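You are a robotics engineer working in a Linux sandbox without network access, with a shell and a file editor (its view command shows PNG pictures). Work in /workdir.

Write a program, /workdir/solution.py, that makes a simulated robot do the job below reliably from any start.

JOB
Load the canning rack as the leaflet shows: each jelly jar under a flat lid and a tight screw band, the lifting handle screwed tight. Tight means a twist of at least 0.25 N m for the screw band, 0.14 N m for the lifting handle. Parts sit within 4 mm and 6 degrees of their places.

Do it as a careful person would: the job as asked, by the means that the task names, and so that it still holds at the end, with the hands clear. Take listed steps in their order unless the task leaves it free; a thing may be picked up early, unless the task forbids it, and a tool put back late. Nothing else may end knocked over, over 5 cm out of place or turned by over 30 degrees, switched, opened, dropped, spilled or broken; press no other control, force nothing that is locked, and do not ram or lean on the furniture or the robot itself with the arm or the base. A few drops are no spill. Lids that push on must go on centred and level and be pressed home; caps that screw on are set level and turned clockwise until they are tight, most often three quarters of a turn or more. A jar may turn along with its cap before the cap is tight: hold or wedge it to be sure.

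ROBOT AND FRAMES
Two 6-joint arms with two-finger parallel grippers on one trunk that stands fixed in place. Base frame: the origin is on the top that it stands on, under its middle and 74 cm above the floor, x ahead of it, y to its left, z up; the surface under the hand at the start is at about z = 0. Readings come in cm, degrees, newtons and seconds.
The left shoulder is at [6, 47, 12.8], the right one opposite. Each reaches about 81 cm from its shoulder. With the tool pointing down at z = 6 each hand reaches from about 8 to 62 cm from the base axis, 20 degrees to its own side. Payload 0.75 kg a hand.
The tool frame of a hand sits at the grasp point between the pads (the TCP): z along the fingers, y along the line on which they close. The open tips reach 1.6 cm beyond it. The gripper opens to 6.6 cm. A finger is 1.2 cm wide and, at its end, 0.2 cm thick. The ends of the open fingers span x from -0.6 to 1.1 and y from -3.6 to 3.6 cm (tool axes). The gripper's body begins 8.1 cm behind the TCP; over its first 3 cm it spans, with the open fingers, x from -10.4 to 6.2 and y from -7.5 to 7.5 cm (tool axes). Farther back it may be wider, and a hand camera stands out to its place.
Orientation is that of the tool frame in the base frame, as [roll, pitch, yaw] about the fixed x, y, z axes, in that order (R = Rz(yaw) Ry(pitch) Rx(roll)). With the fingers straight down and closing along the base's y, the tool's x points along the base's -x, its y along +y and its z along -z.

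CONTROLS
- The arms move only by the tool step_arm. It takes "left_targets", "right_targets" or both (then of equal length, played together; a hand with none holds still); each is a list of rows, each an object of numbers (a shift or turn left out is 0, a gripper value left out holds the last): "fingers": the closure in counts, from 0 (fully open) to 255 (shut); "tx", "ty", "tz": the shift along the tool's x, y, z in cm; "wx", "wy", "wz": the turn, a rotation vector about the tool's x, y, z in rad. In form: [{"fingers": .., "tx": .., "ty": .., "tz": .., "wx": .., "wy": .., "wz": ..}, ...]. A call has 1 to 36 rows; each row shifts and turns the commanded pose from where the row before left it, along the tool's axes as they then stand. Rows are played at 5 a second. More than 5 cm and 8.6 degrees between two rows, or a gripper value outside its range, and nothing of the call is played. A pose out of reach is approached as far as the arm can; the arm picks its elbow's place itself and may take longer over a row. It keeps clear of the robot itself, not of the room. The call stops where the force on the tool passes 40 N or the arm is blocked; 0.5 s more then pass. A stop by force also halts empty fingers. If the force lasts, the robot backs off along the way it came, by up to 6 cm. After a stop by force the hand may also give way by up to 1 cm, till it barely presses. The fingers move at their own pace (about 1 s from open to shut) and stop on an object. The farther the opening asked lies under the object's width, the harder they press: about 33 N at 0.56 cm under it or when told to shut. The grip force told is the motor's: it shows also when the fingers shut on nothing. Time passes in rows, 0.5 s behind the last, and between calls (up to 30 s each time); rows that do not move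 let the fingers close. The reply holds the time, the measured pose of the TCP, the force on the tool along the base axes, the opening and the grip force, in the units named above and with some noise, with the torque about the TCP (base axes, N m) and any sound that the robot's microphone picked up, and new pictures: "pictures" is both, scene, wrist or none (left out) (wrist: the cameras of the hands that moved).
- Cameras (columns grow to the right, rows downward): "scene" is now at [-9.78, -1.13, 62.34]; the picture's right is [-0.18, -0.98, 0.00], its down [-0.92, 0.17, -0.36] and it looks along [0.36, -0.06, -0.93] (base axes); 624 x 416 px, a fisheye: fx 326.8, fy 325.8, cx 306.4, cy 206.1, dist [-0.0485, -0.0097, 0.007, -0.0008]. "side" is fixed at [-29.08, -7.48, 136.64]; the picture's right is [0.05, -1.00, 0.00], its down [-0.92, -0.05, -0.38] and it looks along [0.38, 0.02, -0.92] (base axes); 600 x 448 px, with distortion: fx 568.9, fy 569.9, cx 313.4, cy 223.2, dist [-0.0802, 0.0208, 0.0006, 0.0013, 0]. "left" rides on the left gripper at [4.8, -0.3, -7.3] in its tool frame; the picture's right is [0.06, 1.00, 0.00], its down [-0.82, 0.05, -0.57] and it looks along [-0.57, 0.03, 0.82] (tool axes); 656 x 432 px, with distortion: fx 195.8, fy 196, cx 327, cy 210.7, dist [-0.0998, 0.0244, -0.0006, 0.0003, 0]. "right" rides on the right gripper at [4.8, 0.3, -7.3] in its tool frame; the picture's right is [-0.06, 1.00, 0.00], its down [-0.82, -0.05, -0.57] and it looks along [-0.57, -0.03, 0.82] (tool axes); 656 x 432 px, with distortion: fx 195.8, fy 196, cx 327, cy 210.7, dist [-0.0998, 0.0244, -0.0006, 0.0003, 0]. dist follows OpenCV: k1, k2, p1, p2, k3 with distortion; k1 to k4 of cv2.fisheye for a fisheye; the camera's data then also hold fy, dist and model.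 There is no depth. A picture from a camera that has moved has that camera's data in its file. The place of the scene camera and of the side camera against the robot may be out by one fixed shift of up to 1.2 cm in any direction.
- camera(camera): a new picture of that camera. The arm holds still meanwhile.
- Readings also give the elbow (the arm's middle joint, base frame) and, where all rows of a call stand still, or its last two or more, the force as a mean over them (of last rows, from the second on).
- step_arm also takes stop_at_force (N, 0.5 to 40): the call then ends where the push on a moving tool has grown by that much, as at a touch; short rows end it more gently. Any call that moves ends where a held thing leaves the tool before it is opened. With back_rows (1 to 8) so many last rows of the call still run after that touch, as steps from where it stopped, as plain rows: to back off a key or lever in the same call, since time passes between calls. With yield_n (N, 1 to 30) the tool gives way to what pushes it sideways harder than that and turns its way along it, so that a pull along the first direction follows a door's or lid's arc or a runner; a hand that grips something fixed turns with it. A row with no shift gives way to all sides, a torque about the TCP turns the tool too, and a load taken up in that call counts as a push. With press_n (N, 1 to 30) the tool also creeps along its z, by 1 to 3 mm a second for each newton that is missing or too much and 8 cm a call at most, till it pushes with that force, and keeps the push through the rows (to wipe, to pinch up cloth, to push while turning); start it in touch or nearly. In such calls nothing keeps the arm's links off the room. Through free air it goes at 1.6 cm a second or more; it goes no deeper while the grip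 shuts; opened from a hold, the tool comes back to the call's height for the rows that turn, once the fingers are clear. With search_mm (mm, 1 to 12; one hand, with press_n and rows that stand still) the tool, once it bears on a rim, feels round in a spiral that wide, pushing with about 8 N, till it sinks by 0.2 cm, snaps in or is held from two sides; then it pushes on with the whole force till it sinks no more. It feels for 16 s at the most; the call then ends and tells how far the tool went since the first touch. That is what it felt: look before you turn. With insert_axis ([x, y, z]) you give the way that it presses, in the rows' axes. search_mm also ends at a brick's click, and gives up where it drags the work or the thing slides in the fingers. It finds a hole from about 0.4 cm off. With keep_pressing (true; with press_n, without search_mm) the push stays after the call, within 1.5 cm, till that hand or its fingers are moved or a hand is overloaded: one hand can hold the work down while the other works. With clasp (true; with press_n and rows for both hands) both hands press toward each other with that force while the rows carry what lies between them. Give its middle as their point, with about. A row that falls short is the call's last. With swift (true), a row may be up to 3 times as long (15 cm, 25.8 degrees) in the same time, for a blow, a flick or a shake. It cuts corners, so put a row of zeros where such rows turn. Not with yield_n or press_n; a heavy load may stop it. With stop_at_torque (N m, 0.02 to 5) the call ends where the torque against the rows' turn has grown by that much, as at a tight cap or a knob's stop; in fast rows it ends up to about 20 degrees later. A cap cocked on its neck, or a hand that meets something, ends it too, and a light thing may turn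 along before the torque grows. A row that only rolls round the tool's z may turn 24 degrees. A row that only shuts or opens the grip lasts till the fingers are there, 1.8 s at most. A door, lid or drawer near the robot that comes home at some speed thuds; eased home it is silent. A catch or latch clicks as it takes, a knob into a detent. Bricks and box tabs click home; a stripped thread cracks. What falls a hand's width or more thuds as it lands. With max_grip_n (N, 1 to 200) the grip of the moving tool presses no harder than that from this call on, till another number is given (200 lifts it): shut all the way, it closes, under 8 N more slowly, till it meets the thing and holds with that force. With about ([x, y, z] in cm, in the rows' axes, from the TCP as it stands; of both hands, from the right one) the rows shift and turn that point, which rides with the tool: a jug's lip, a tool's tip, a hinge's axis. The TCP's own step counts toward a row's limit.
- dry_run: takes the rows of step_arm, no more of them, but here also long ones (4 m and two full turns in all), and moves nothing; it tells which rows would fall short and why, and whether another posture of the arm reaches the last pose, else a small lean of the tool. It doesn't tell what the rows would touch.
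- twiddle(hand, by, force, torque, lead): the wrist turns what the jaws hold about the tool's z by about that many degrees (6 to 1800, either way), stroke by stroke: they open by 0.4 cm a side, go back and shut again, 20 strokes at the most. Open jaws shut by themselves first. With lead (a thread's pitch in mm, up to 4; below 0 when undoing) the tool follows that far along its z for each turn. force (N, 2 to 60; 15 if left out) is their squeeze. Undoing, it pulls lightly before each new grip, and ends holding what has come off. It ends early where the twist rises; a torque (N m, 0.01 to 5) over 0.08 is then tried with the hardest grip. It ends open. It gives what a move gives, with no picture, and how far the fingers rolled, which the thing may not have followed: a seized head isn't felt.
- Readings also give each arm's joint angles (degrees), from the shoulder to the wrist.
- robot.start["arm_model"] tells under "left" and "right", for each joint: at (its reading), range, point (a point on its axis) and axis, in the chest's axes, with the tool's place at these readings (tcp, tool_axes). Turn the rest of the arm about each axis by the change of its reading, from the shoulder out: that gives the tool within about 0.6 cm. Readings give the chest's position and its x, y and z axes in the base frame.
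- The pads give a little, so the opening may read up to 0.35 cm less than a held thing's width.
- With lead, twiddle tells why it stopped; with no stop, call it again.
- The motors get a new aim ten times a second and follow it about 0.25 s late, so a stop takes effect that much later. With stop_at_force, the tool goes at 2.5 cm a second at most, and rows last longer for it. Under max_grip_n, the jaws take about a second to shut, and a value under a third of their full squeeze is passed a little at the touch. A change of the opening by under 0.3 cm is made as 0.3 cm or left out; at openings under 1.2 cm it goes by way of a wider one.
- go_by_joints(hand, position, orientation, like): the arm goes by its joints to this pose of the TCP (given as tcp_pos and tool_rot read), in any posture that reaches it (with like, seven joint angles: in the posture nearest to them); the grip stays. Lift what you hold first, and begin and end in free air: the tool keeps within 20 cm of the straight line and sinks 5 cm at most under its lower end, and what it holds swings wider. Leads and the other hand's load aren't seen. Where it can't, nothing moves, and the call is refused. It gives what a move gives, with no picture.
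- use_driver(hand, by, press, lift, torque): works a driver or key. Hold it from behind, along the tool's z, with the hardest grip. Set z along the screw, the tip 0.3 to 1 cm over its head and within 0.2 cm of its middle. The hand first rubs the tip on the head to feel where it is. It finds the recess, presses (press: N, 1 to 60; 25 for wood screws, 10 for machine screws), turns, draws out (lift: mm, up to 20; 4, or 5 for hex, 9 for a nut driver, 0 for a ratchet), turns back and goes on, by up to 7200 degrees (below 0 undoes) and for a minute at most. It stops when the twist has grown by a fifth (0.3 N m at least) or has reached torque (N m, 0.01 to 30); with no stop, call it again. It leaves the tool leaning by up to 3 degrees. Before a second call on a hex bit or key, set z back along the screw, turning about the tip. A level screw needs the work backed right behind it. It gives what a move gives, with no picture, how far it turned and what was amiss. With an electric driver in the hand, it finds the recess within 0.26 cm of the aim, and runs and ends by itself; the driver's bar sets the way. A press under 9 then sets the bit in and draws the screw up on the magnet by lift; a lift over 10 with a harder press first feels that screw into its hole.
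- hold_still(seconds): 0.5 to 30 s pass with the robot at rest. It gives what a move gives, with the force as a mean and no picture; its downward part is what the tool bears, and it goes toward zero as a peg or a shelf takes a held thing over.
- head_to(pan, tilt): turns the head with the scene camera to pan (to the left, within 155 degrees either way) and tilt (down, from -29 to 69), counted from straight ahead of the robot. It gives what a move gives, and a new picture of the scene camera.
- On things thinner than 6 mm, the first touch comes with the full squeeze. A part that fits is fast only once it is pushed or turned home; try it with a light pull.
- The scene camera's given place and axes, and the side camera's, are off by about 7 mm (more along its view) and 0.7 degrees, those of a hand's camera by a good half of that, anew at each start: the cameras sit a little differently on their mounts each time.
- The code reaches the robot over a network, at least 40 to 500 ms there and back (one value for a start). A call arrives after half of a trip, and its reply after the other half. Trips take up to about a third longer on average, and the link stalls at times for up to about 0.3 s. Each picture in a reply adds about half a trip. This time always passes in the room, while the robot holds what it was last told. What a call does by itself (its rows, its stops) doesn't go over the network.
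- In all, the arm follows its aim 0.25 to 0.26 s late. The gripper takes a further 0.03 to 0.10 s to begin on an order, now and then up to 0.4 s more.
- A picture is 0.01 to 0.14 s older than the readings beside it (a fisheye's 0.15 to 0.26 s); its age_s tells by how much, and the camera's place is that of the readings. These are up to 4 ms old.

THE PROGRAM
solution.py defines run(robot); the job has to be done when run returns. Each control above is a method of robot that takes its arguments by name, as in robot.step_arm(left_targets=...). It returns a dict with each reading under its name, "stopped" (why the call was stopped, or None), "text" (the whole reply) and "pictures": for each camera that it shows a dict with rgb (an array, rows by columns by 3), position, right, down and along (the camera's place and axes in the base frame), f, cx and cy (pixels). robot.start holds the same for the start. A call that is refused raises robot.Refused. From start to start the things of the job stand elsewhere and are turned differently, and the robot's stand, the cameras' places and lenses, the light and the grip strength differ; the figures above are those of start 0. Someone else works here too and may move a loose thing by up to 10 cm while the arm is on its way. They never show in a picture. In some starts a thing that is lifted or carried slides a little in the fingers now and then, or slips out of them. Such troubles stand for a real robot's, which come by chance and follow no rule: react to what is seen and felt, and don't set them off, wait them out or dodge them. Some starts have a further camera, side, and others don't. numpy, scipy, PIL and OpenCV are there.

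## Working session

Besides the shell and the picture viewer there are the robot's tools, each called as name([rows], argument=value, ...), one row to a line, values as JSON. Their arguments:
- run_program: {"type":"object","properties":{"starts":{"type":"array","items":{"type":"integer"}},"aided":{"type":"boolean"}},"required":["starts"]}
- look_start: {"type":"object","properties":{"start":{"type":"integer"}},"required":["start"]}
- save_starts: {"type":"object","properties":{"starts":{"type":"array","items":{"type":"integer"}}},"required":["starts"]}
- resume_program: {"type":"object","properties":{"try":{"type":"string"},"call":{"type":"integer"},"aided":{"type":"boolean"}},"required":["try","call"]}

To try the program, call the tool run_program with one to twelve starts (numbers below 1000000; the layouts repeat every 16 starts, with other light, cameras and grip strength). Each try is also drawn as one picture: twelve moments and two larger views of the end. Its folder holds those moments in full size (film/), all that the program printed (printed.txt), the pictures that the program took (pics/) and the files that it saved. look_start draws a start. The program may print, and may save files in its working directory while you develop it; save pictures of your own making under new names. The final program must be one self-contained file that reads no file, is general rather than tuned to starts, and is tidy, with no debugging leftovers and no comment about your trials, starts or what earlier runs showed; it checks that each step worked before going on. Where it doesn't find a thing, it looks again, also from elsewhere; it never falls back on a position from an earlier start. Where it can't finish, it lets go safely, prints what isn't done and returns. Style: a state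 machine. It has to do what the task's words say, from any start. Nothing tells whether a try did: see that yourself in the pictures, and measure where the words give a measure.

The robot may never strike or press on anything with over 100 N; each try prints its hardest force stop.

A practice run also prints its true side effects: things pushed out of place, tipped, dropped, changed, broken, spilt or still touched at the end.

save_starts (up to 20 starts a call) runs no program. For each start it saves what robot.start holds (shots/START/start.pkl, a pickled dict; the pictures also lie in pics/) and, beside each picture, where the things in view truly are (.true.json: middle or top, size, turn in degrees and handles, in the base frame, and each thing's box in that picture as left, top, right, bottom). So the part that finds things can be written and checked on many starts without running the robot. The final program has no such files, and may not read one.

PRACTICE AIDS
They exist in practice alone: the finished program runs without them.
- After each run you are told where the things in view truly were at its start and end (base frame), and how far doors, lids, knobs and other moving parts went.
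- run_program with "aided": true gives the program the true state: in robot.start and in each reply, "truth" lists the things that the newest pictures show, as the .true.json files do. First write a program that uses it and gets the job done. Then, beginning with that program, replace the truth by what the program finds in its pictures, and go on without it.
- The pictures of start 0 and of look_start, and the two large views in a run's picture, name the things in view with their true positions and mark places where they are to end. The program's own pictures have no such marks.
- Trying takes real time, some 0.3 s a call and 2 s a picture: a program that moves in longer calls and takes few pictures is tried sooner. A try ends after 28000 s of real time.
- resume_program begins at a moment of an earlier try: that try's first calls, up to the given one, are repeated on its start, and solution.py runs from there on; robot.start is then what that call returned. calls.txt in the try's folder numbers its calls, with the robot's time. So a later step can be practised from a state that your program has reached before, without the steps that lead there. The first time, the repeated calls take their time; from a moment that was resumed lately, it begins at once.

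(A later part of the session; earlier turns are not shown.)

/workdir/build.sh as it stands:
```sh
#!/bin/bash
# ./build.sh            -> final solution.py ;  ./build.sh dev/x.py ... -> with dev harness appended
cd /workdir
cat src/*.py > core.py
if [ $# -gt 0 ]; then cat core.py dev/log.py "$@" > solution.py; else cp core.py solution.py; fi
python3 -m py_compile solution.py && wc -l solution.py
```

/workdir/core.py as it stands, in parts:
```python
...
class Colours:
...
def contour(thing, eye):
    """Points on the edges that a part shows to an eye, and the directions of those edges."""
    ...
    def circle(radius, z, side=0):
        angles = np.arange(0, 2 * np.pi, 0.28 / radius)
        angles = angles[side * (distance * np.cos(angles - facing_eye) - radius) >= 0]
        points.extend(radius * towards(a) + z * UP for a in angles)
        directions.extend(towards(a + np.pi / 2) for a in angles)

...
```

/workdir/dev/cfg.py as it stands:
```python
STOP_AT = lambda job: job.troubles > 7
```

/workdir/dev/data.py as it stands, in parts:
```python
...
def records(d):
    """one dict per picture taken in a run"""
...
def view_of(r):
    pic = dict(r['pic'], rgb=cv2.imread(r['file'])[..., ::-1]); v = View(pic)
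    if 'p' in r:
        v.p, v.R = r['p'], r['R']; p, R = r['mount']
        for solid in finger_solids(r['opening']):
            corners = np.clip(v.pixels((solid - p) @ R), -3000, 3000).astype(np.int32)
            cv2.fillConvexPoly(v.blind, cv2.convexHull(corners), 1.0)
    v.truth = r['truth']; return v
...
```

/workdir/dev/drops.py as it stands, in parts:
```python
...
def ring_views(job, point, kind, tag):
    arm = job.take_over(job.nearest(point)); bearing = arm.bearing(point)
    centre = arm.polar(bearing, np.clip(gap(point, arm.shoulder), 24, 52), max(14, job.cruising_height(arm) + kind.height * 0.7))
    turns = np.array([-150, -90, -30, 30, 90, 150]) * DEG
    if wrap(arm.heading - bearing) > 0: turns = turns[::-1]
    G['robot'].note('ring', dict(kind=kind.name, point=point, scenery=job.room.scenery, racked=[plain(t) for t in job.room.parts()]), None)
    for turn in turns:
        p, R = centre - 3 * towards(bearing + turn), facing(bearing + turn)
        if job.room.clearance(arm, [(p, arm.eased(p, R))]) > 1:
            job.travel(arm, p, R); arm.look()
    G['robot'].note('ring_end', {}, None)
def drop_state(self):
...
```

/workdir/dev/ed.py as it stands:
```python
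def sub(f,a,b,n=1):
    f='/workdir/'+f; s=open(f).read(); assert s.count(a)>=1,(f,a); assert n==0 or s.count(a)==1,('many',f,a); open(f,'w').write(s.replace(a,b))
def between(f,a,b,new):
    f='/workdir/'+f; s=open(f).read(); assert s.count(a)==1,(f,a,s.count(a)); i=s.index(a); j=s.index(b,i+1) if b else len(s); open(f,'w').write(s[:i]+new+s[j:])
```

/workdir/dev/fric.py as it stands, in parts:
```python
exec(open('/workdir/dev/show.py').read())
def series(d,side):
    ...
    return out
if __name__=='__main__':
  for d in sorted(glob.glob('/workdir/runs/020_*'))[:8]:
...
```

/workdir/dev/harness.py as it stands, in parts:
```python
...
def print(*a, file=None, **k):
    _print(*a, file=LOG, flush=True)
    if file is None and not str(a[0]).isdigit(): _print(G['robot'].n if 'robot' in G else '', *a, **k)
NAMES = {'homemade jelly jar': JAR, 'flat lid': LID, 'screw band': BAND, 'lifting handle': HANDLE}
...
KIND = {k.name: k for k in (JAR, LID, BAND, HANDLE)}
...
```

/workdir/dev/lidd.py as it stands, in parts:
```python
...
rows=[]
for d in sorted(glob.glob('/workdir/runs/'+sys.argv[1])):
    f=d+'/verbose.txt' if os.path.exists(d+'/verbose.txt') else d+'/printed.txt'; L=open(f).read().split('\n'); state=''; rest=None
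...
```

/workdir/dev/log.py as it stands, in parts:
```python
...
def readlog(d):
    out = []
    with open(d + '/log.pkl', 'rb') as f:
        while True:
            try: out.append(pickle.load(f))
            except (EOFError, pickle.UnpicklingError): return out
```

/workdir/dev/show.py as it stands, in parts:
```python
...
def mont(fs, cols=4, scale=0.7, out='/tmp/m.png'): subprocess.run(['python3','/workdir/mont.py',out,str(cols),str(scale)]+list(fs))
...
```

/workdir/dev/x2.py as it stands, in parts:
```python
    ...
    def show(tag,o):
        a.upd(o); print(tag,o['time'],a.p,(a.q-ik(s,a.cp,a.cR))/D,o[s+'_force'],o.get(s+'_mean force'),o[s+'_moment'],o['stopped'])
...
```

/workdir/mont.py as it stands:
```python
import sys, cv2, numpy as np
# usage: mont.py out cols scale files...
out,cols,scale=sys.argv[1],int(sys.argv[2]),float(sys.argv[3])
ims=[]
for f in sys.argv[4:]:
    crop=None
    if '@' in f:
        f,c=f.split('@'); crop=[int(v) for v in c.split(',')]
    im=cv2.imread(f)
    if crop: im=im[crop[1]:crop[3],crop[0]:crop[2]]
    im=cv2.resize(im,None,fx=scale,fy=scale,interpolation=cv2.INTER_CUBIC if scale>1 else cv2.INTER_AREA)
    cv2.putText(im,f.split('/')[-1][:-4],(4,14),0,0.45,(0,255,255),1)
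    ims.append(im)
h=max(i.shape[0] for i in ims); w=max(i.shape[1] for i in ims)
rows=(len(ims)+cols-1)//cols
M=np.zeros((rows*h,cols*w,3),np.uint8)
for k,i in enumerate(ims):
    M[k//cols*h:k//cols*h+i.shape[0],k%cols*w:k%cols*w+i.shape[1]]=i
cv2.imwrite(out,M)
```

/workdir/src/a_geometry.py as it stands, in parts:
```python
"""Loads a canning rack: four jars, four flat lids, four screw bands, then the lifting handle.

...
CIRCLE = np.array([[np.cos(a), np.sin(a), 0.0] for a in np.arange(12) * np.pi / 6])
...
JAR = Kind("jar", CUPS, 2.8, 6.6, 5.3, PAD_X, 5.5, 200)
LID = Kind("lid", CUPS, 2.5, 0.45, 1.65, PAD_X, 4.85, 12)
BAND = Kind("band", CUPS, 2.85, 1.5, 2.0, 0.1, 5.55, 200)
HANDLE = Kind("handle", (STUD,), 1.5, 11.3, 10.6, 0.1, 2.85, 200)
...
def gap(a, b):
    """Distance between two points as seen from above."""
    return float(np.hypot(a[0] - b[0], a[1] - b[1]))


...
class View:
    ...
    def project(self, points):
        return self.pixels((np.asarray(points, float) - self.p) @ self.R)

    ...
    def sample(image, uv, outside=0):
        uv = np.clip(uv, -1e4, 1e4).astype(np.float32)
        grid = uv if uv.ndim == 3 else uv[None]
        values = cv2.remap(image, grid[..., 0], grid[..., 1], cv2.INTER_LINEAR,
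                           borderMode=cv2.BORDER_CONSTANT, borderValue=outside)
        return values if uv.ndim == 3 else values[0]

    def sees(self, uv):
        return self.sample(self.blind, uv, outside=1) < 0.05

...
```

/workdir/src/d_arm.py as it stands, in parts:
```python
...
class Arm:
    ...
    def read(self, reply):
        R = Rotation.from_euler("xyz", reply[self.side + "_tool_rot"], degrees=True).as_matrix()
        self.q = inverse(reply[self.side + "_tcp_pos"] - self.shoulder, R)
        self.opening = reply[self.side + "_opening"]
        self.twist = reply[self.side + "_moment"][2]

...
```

```bash
cd /workdir; sed -i 's/LID = Kind("lid", CUPS, 2.5, 0.45, 1.65,/LID = Kind("lid", CUPS, 2.5, 0.45, 1.42,/' src/a_geometry.py; ./build.sh dev/harness.py dev/cfg.py
cat > dev/rings.py <<'EOF'
exec(open('/workdir/dev/show.py').read())
def rings(pattern='021_*'):
    out=[]
    for d in sorted(glob.glob('/workdir/runs/'+pattern)):
        R=records(d); L=readlog(d); marks=[(name,k,n) for name,k,o,n in L if name in('ring','ring_end')]
        for (a,k,n0),(b,_,n1) in zip(marks[::2],marks[1::2]):
            rs=[r for r in R if n0<r['n']<=n1 and r['cam']!='scene']; sc=[r for r in R if r['n']<=n0 and r['cam']=='scene'][-1]
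            before=[r for r in R if r['n']<sc['n']]
            now={}
            for r in [sc]+rs:
                for t in r['truth'] or []:
                    if t['name'] in NAMES: now[(t['name'],round(t['centre'][0]),round(t['centre'][1]))]=t
            kind=KIND[k['kind']]; old=[t for r in before for t in r['truth'] or [] if NAMES.get(t['name']) is kind]
            T=[]
            for t in now.values():
                if all(np.linalg.norm(np.subtract(t['centre'],o['centre']))>0.8 or t['name']!=o['name'] for o in T): T.append(t)
            new=[t for t in T if NAMES[t['name']] is kind and not any(np.linalg.norm(np.subtract(t['centre'],o['centre']))<0.3 and abs(t['tilt']-o['tilt'])<3 for o in old)]
            tgt=min(new or [t for t in T if NAMES[t['name']] is kind],key=lambda t:gap(t['centre'],k['point']))
            out.append(dict(run=d,n=n0,kind=kind,point=k['point'],recs=rs,scene=sc,truth=T,target=tgt,x=rs[0]['x'] if rs else None,scenery=k['scenery'],
                rack=[t for r in [sc]+rs for t in r['truth'] if t['name']=='canning rack'][0]))
    return out
if __name__=='__main__':
    for i,g in enumerate(rings()):
        t=g['target']; print(i,g['run'][-2:],g['kind'].name,len(g['recs']),'moved %.0f'%gap(t['centre'],g['point']),'r %.0f'%gap(t['centre'],g['rack']['centre']),'z',t['centre'][2],'tilt',t['tilt'],end=' | ' if i%2==0 else '\n')
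EOF
python3 dev/rings.py
```

```text
2037 solution.pyTraceback (most recent call last):
  File "/workdir/dev/rings.py", line 23, in <module>
    for i,g in enumerate(rings()):
                         ~~~~~^^
  File "/workdir/dev/rings.py", line 18, in rings
    tgt=min(new or [t for t in T if NAMES[t['name']] is kind],key=lambda t:gap(t['centre'],k['point']))
ValueError: min() iterable argument is empty
```

```bash
cd /workdir; python3 - <<'EOF'
exec(open('/workdir/dev/ed.py').read())
sub('dev/rings.py',"            tgt=min(new","            if not any(NAMES[t['name']] is kind for t in T): print('no target',d,n0,kind.name); continue\n            tgt=min(new")
sub('dev/rings.py',"rack=[t for r in [sc]+rs for t in r['truth'] if t['name']=='canning rack'][0]","rack=[t for r in R for t in r['truth'] or [] if t['name']=='canning rack'][-1]")
EOF
python3 dev/rings.py
```

```text
no target /workdir/runs/021_start18 84 jar
no target /workdir/runs/021_start19 446 band
no target /workdir/runs/021_start19 522 handle
no target /workdir/runs/021_start23 325 band
no target /workdir/runs/021_start23 356 band
no target /workdir/runs/021_start23 386 band
no target /workdir/runs/021_start28 177 jar
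no target /workdir/runs/021_start28 225 lid
no target /workdir/runs/021_start28 253 lid
no target /workdir/runs/021_start28 282 lid
no target /workdir/runs/021_start28 311 lid
no target /workdir/runs/021_start28 341 band
no target /workdir/runs/021_start28 372 band
no target /workdir/runs/021_start28 404 band
no target /workdir/runs/021_start28 434 band
no target /workdir/runs/021_start28 501 handle
0 16 lid 6 moved 1 r 9 z 0.9 tilt 0 | 1 16 lid 6 moved 1 r 11 z 0.6 tilt 13
2 16 lid 6 moved 3 r 14 z 0.2 tilt 0 | 3 16 band 6 moved 3 r 19 z 0.7 tilt 180
4 16 band 6 moved 5 r 11 z 1.2 tilt 170 | 5 16 band 6 moved 0 r 0 z 1.4 tilt 0
6 16 band 6 moved 4 r 45 z 0.7 tilt 0 | 7 18 jar 6 moved 1 r 33 z 3.3 tilt 0
8 18 jar 6 moved 16 r 22 z 2.7 tilt 92 | 9 18 lid 6 moved 3 r 1 z 2.5 tilt 47
10 18 lid 6 moved 4 r 7 z 0.9 tilt 0 | 11 18 lid 6 moved 3 r 9 z 0.9 tilt 0
12 18 lid 6 moved 6 r 14 z 0.2 tilt 180 | 13 18 band 6 moved 4 r 21 z 0.7 tilt 0
14 18 band 3 moved 5 r 35 z 0.7 tilt 180 | 15 18 band 6 moved 5 r 11 z 2.4 tilt 137
16 18 band 6 moved 4 r 53 z 0.7 tilt 180 | 17 18 handle 6 moved 6 r 5 z 3.3 tilt 95
18 19 lid 6 moved 4 r 13 z 0.2 tilt 0 | 19 19 lid 6 moved 0 r 13 z 0.2 tilt 0
20 19 band 6 moved 1 r 0 z 1.4 tilt 0 | 21 19 band 6 moved 3 r 36 z 0.7 tilt 180
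22 19 band 6 moved 3 r 19 z 0.7 tilt 0 | 23 21 lid 6 moved 5 r 2 z 2.6 tilt 48
24 21 lid 6 moved 2 r 23 z 0.6 tilt 12 | 25 21 lid 6 moved 0 r 34 z 1.7 tilt 0
26 21 lid 6 moved 2 r 43 z 0.5 tilt 10 | 27 23 jar 6 moved 7 r 18 z 2.7 tilt 92
28 23 jar 6 moved 18 r 19 z 2.7 tilt 92 | 29 23 jar 6 moved 25 r 29 z 2.7 tilt 92
30 23 lid 6 moved 5 r 16 z 0.2 tilt 180 | 31 23 lid 6 moved 0 r 18 z 0.5 tilt 9
32 23 lid 6 moved 1 r 7 z 0.9 tilt 0 | 33 23 lid 6 moved 4 r 11 z 0.6 tilt 13
34 23 band 6 moved 4 r 19 z 0.7 tilt 0 | 35 28 jar 6 moved 12 r 17 z 2.7 tilt 92
36 30 lid 6 moved 8 r 17 z 0.4 tilt 4 | 37 30 lid 6 moved 3 r 30 z 0.7 tilt 0
38 30 lid 6 moved 8 r 18 z 0.2 tilt 180 | 39 30 lid 6 moved 0 r 38 z 1.1 tilt 11
40 30 band 6 moved 2 r 3 z 3.5 tilt 90 | 41 30 band 6 moved 4 r 26 z 0.7 tilt 180
42 30 band 6 moved 9 r 15 z 1.0 tilt 174 | 43 30 band 6 moved 6 r 53 z 0.7 tilt 0
44 30 handle 6 moved 11 r 27 z 1.5 tilt 90 | 45 31 jar 6 moved 9 r 28 z 2.8 tilt 90
46 31 jar 6 moved 21 r 24 z 2.7 tilt 92 | 47 31 lid 6 moved 3 r 1 z 2.6 tilt 137
48 31 lid 6 moved 2 r 22 z 0.7 tilt 16 | 49 31 lid 6 moved 1 r 28 z 0.6 tilt 12
50 31 lid 6 moved 0 r 41 z 0.6 tilt 11 | 51 31 band 6 moved 4 r 18 z 1.7 tilt 161
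52 31 band 6 moved 2 r 10 z 2.3 tilt 36 | 53 31 band 6 moved 3 r 34 z 0.7 tilt 0
54 31 band 6 moved 4 r 44 z 1.0 tilt 174 | 55 31 handle 6 moved 11 r 24 z 1.5 tilt 90
```

```bash
cd /workdir; python3 - <<'EOF'
exec(open('/workdir/dev/show.py').read())
fs=[]
for s,ns in ((28,(146,177,501)),(23,(295,325)),(19,(446,))):
    R=records(f'/workdir/runs/021_start{s}')
    print(s,[(r['n'],None if r['truth'] is None else len(r['truth'])) for r in R if r['cam']=='scene'])
    fs+=[r['file'] for r in R if r['cam']=='scene' and any(abs(r['n']-n)<3 for n in ns)]
mont(fs,3,1.0)
EOF
```

```text
28 [(3, 15), (22, 15), (146, 16), (177, 0), (207, 0), (225, 0), (253, 0), (282, 0), (311, 0), (340, 0), (372, 0), (404, 0), (434, 0), (500, 0)]
23 [(3, 15), (22, 15), (77, 16), (110, 16), (144, 16), (175, 16), (206, 16), (236, 16), (264, 16), (295, 16), (325, 0), (356, 0), (386, 0)]
19 [(3, 15), (22, 15), (216, 15), (259, 15), (275, 16), (305, 15), (322, 16), (355, 16), (386, 16), (416, 15), (446, 0), (522, 0)]
```

View /tmp/m.png

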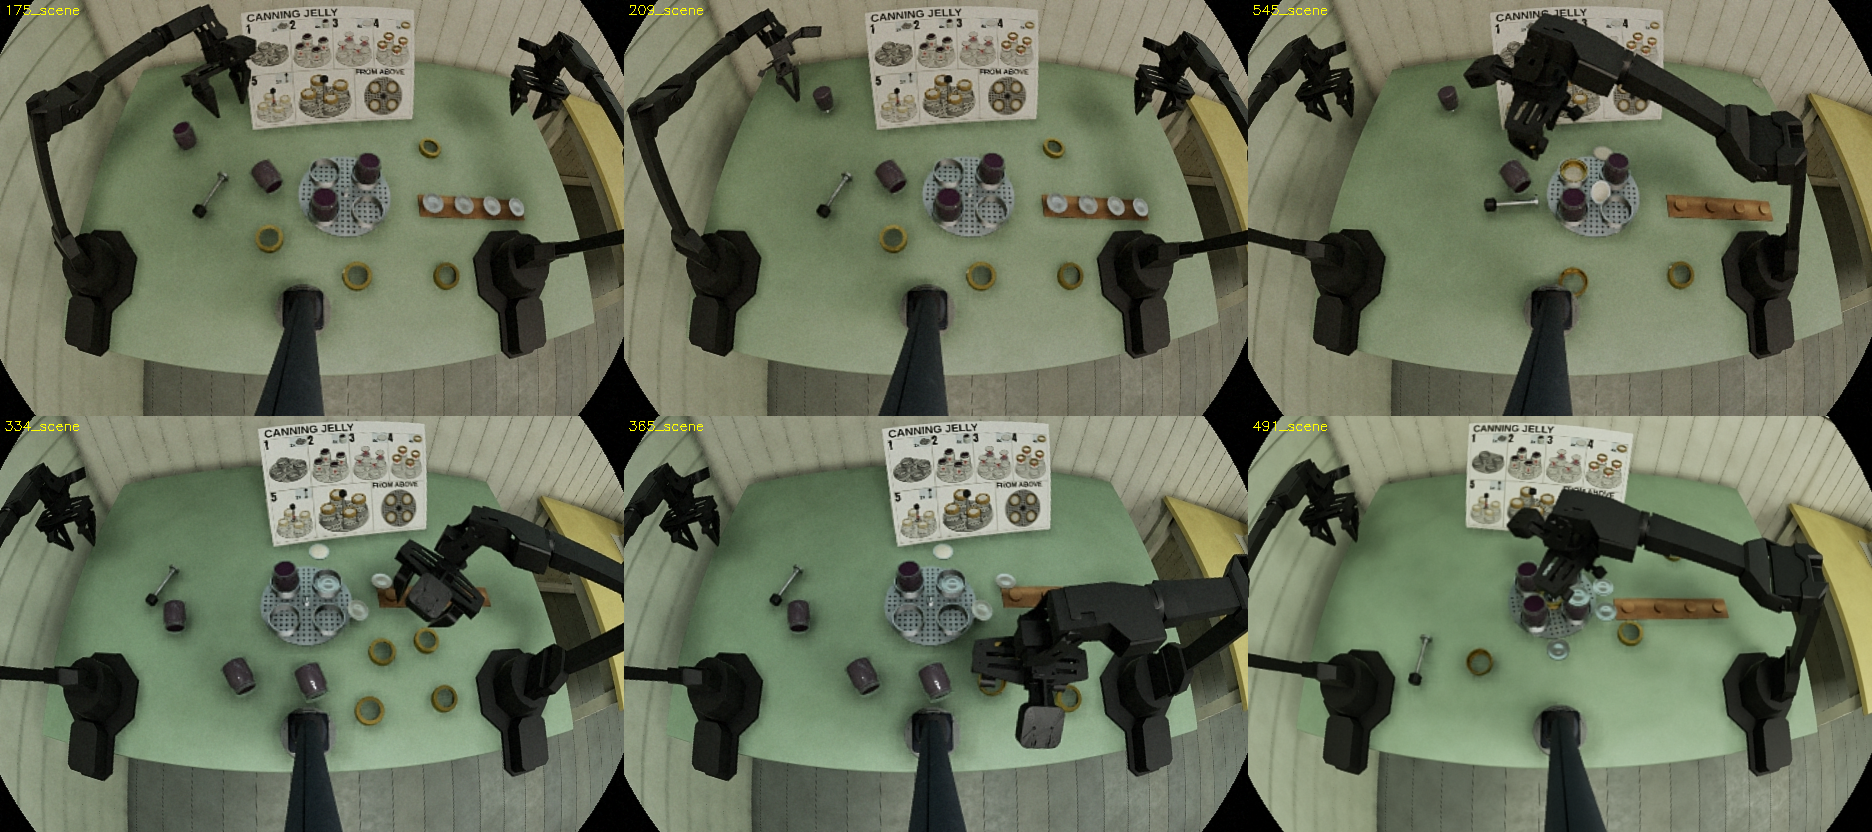

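```bash
cd /workdir; cat >> dev/rings.py <<'EOF'
def crop(v,c,half=4.6,size=200):
    uv=v.project(np.array(c,float)); r=int(np.clip(196*half/np.linalg.norm(c-v.p),25,110)); c=uv.astype(int); P=400
    im=np.pad(v.rgb[...,::-1].astype(np.uint8),((P,P),(P,P),(0,0))); c=np.clip(c,-250,[900,680])
    return cv2.resize(im[c[1]+P-r:c[1]+P+r,c[0]+P-r:c[0]+P+r],(size,size),interpolation=cv2.INTER_CUBIC),(lambda pts:(v.project(pts)-c+r+0.5)*size/(2*r))
def sheet(G,ids,things=None,views=(0,2,4),cols=3,size=200):
    tiles=[]
    for i in ids:
        g=G[i]; row=[]
        for k in views:
            v=view_of(g['recs'][min(k,len(g['recs'])-1)]); im,pr=crop(v,np.array(g['target']['centre'],float),{JAR:5.5,HANDLE:8}.get(g['kind'],4.6),size)
            for t in (things or {}).get(i,[]):
                if t is not None:
                    for q in pr(contour(t,v.p)[0]): cv2.circle(im,(int(q[0]),int(q[1])),1,(0,0,255),-1)
            row.append(im)
        cv2.putText(row[0],'%d t%d'%(i,g['target']['tilt']),(3,14),0,0.5,(0,255,255),1); tiles.append(np.hstack(row))
    tiles+=[tiles[0]*0]*(-len(tiles)%cols)
    cv2.imwrite('/tmp/m.png',np.vstack([np.hstack(tiles[k:k+cols]) for k in range(0,len(tiles),cols)]))
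EOF
python3 - <<'EOF' >/dev/null
__name__='x'
exec(open('/workdir/dev/rings.py').read())
G=rings(); sheet(G,[0,1,9,12,23,38,47,49,39,3,4,5,15,40,52,13,7,8,35,45,17])
EOF
```

```text
(no output)
```

View /tmp/m.png

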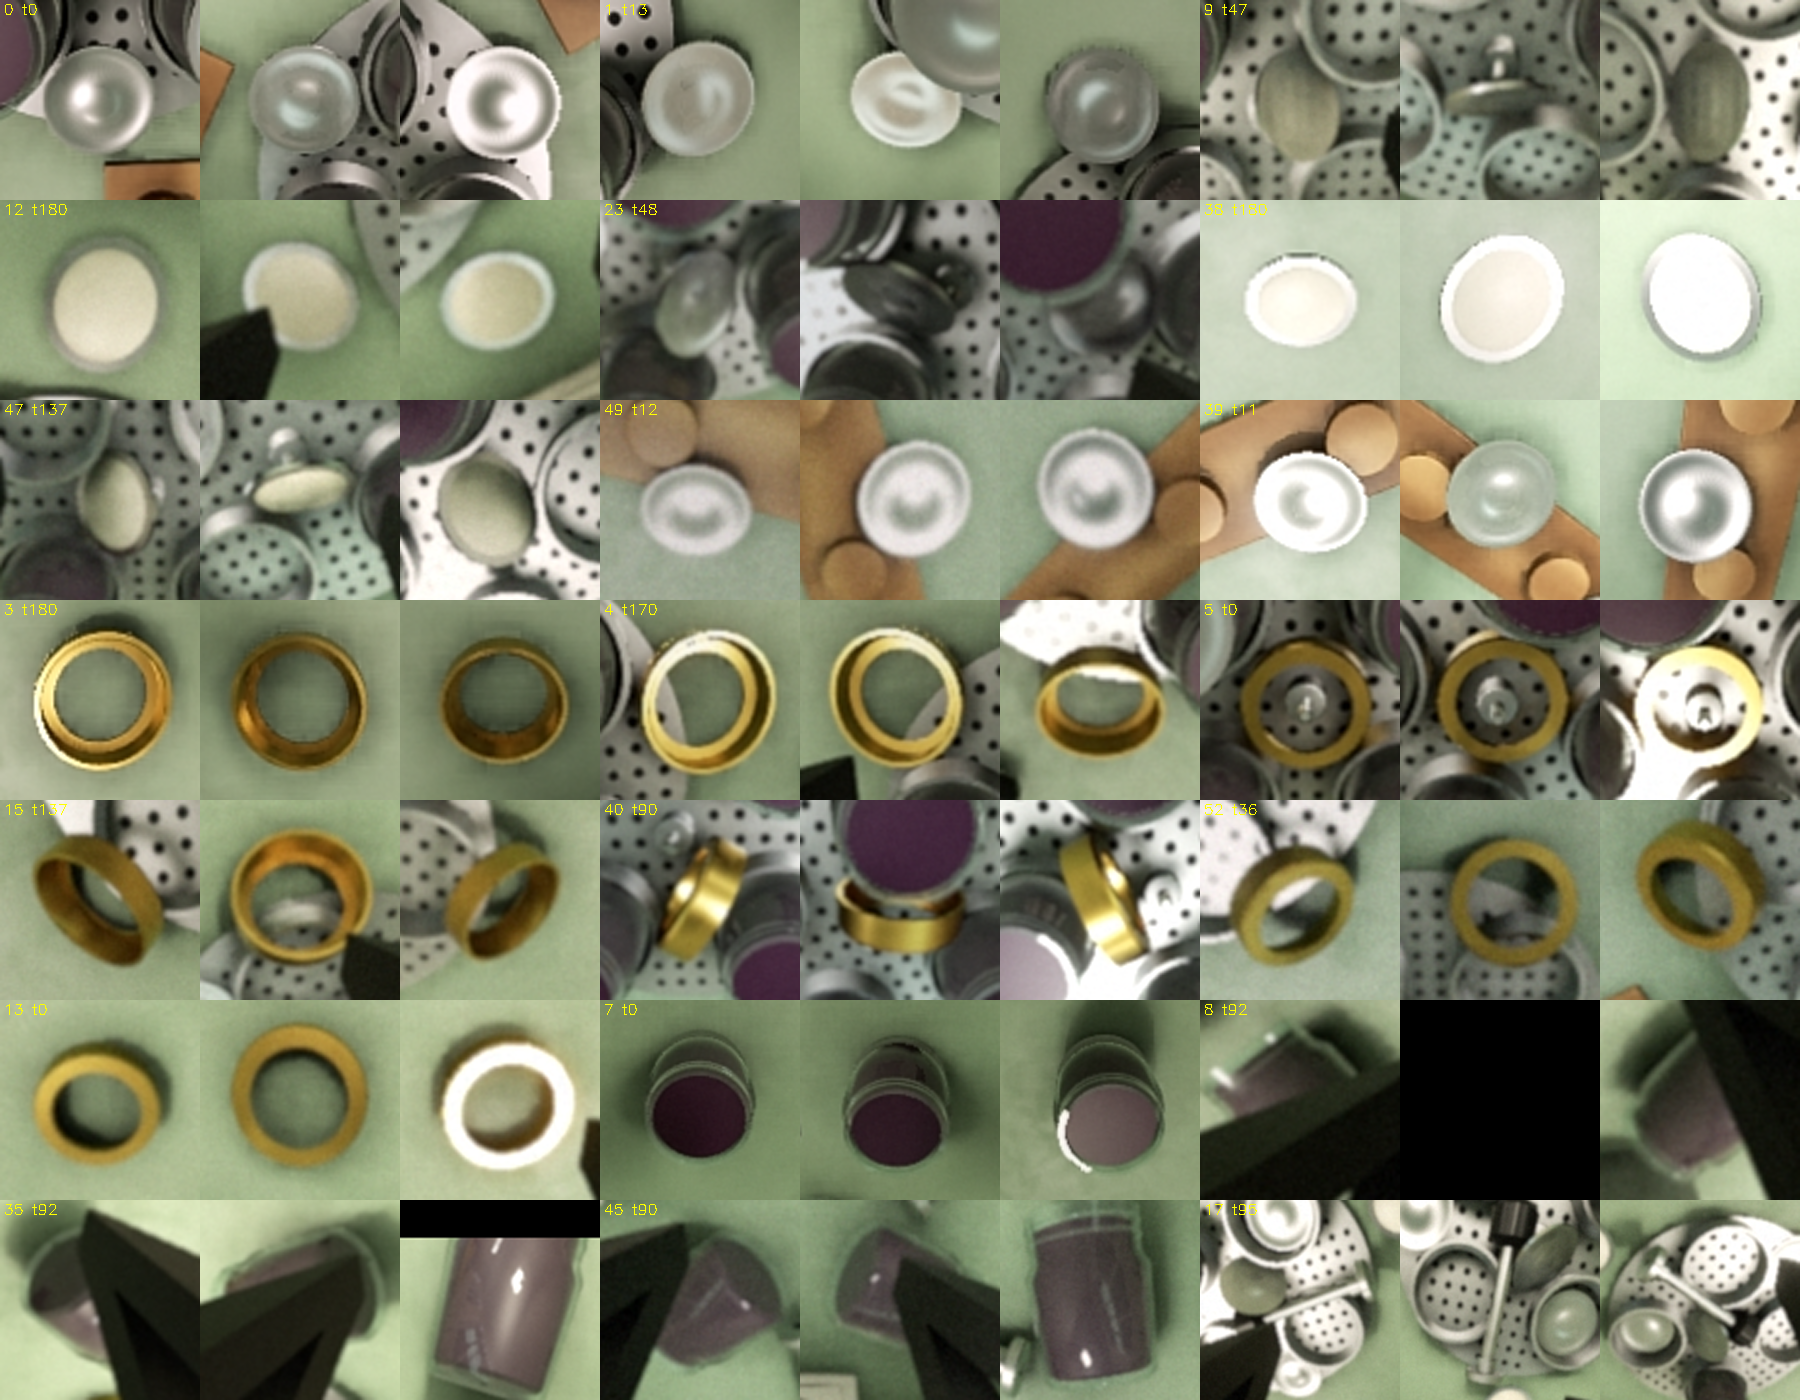

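```bash
cd /workdir
python3 - <<'EOF' 2>&1 | grep -v "^no target"
__name__='x'
exec(open('/workdir/dev/rings.py').read())
G=rings(); pickle.dump(G,open('/tmp/rings.pkl','wb')) if 0 else None
def tones(rgb):
    log = np.log(cv2.GaussianBlur(rgb, (0, 0), 0.7) + 4)
    t = np.dstack([log[..., 1], log[..., 0] - log[..., 1], log[..., 2] - log[..., 1]])
    green = (t[..., 1:].max(axis=2) < -0.03) & (t[..., 1:].sum(axis=2) < -0.26) & (rgb[..., 1] > 50)
    return (t - np.median(t[green], axis=0)).astype(np.float32)
for i in [12,30,38,47,0,1,2,9,18,23,31,36,49]:
    g=G[i]; out=[]
    for r in g['recs']:
        v=view_of(r); c=np.array(g['target']['centre']); uv=v.project(np.r_[c+0.7*CIRCLE,c+1.3*CIRCLE])
        if v.sees(uv).mean()>0.7: out.append(np.median(v.sample(tones(v.rgb),uv)[v.sees(uv)],axis=0))
    print(i,g['target']['tilt'],*out)
for i in [8,27,28,29,35,45,46]:
    g=G[i]; out=[]
    for r in [g['scene']]+g['recs']:
        v=view_of(r); c=np.array(g['target']['centre']); uv=v.project(np.r_[c+0.5*CIRCLE,c+1.3*CIRCLE])
        if v.sees(uv).mean()>0.7: out.append(np.median(v.sample(tones(v.rgb),uv)[v.sees(uv)],axis=0))
    print('jar',i,*out)
# best views of lying jars anywhere in the runs
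best=[]
for d in sorted(glob.glob('/workdir/runs/021_*')):
    for r in records(d):
        if r['cam']!='scene' and 'p' in r:
            for t in r['truth'] or []:
                if t['name']=='homemade jelly jar' and t['tilt']>45 and gap(t['centre'],r['p'])<13:
                    v=view_of(r); c=np.array(t['centre'])
                    if v.sees(v.project(c+3.5*CIRCLE)).mean()>0.9: best.append((d[-2:],r['n'],crop(v,c,5.2,300)[0],t['yaw']))
print(len(best),[(b[0],b[1],b[3]) for b in best]); best=best[::max(1,len(best)//12)][:12]; ims=[b[2] for b in best]; ims+=[ims[0]*0]*(-len(ims)%6)
cv2.imwrite('/tmp/m.png',np.vstack([np.hstack(ims[k:k+6]) for k in range(0,len(ims),6)]))
EOF
```

```text
12 180 [0.33 0.15 0.16] [0.32 0.14 0.17] [0.15 0.14 0.09] [0.32 0.15 0.16] [0.12 0.14 0.1 ] [0.29 0.13 0.15]
30 180 [0.3  0.15 0.13] [0.13 0.15 0.09] [0.23 0.17 0.13] [0.14 0.14 0.08] [0.3  0.15 0.12] [0.3  0.16 0.14]
38 180 [0.23 0.13 0.13] [0.23 0.13 0.14] [0.31 0.14 0.14] [0.3  0.12 0.13] [0.12 0.12 0.19] [0.33 0.13 0.13]
47 137 [-0.23  0.11  0.01] [-0.21  0.09  0.05] [-0.16  0.11  0.06] [-0.21  0.08  0.01] [-0.24  0.11  0.02] [0.02 0.14 0.05]
0 0 [0.01 0.09 0.15] [-0.08  0.08  0.15] [-0.14  0.07  0.16] [-0.15  0.08  0.13] [0.32 0.12 0.22] [0.49 0.13 0.26]
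1 13 [0.12 0.1  0.14] [0.15 0.09 0.18] [0.16 0.1  0.19] [0.19 0.08 0.2 ] [-0.21  0.08  0.13] [-0.21  0.09  0.14]
2 0 [0.01 0.09 0.13] [-0.04  0.09  0.15] [0.02 0.08 0.18] [-0.17  0.09  0.15] [0.27 0.1  0.21] [0.39 0.13 0.24]
9 47 [-0.15  0.12  0.07] [-0.5   0.09  0.07] [-0.68  0.08  0.12] [-0.88  0.06  0.11] [-0.48  0.1   0.08] [-0.14  0.13  0.09]
18 0 [0.21 0.13 0.22] [0.09 0.1  0.19] [-0.22  0.06  0.12] [0.02 0.04 0.17] [-0.07  0.05  0.13] [-0.12  0.07  0.1 ]
23 48 [-0.26  0.1   0.12] [-0.66  0.1   0.11] [-0.86  0.08  0.1 ] [-0.81  0.13  0.15] [-0.76  0.11  0.11] [-0.48  0.09  0.1 ]
31 9 [-0.1   0.07  0.12] [0.17 0.06 0.18] [0.27 0.09 0.21] [0.16 0.06 0.19] [-0.24  0.04  0.15] [-0.14  0.11  0.18]
36 4 [0.08 0.1  0.14] [0.07 0.09 0.14] [0.14 0.1  0.16] [-0.03  0.07  0.13] [-0.13  0.07  0.11]
49 12 [0.34 0.15 0.2 ] [0.29 0.14 0.19] [0.3  0.15 0.2 ] [0.28 0.14 0.19] [0.24 0.13 0.18] [0.35 0.16 0.22]
jar 8 [-0.72  0.26  0.26] [-1.04  0.23  0.23] [-0.92  0.26  0.23] [-0.96  0.21  0.17] [-1.1   0.21  0.17]
jar 27 [-0.74  0.27  0.27] [-0.77  0.27  0.27] [-0.7   0.27  0.26] [-0.47  0.24  0.26] [-0.56  0.23  0.27] [-0.82  0.26  0.26]
jar 28 [-0.73  0.27  0.27] [-0.8   0.25  0.26] [-0.59  0.24  0.26] [-0.68  0.22  0.26] [-0.86  0.22  0.25]
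jar 29 [-0.86  0.28  0.28] [-0.58  0.22  0.25] [-0.53  0.21  0.25]
jar 35 [-1.09  0.26  0.24] [-0.7   0.2   0.22] [-0.47  0.23  0.23] [-0.56  0.23  0.22] [-0.54  0.22  0.24]
jar 45 [-0.99  0.23  0.21] [-0.89  0.21  0.2 ] [-0.92  0.18  0.16] [-0.92  0.22  0.21] [-1.01  0.22  0.18] [-0.87  0.19  0.19]
jar 46 [-0.88  0.23  0.23] [-0.95  0.15  0.16] [-0.88  0.18  0.17] [-0.96  0.18  0.16] [-0.89  0.16  0.15]
15 [('18', 336, -143.0), ('18', 405, 53.0), ('23', 82, -71.0), ('23', 84, -71.0), ('23', 309, -68.0), ('28', 154, 123.0), ('28', 158, 123.0), ('31', 117, -27.0), ('31', 119, -27.0), ('31', 121, -27.0), ('31', 440, -27.0), ('31', 480, 131.0), ('31', 482, 131.0), ('31', 504, 131.0), ('31', 568, 131.0)]
```

View /tmp/m.png

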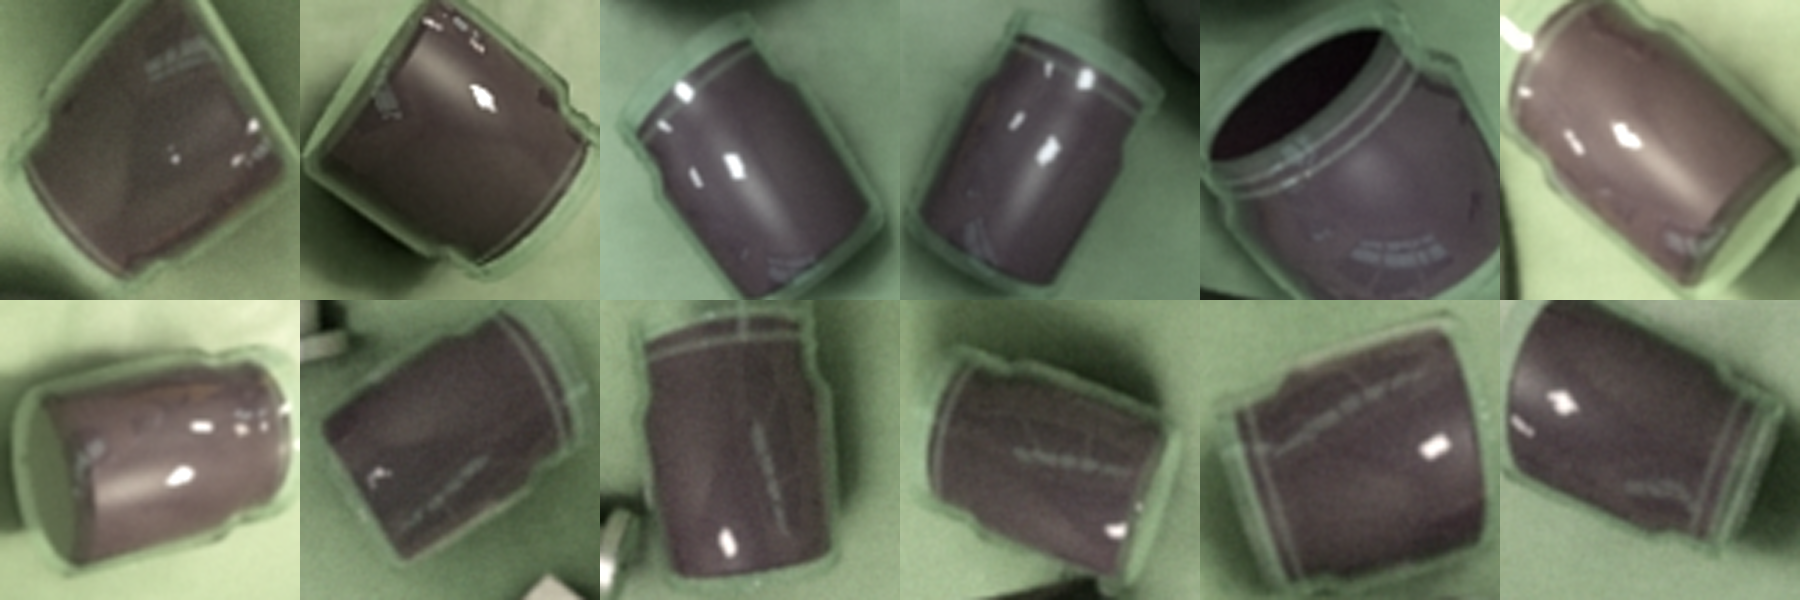

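```bash
cd /workdir; ls; wc -l src/*.py dev/*.py; cat build.sh
```

```text
__pycache__
build.sh
core.py
dev
mont.py
old
pics
runs
shots
solution.py
src
start0
tools_overview.py
   255 src/a_geometry.py
   256 src/b_calib.py
   271 src/c_vision.py
   224 src/d_arm.py
   304 src/e_room.py
   599 src/f_job.py
     9 dev/after.py
    12 dev/an1.py
    20 dev/an2.py
    18 dev/an3.py
    17 dev/an4.py
    48 dev/an5.py
    21 dev/an6.py
    52 dev/an7.py
    43 dev/an8.py
    26 dev/an9.py
    26 dev/armx.py
    19 dev/carve.py
     1 dev/cfg.py
    42 dev/common.py
    35 dev/data.py
    55 dev/drops.py
     4 dev/ed.py
    42 dev/evalf.py
    44 dev/evalm.py
    52 dev/evals.py
   151 dev/fake.py
    28 dev/fric.py
    98 dev/harness.py
    32 dev/kin.py
    26 dev/layouts.py
    16 dev/lidd.py
    11 dev/lidh.py
    11 dev/load.py
    29 dev/log.py
    38 dev/plantest.py
    14 dev/plantest2.py
    42 dev/rings.py
    23 dev/show.py
    14 dev/stiff.py
    25 dev/t.py
    15 dev/tr.py
    57 dev/twohand.py
    25 dev/views.py
    79 dev/vis0.py
     7 dev/vm.py
    17 dev/vs.py
    58 dev/x0.py
    53 dev/x1.py
    35 dev/x2.py
    44 dev/x3.py
    16 dev/x4.py
  3459 total
#!/bin/bash
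# ./build.sh            -> final solution.py ;  ./build.sh dev/x.py ... -> with dev harness appended
cd /workdir
cat src/*.py > core.py
if [ $# -gt 0 ]; then cat core.py dev/log.py "$@" > solution.py; else cp core.py solution.py; fi
python3 -m py_compile solution.py && wc -l solution.py
```

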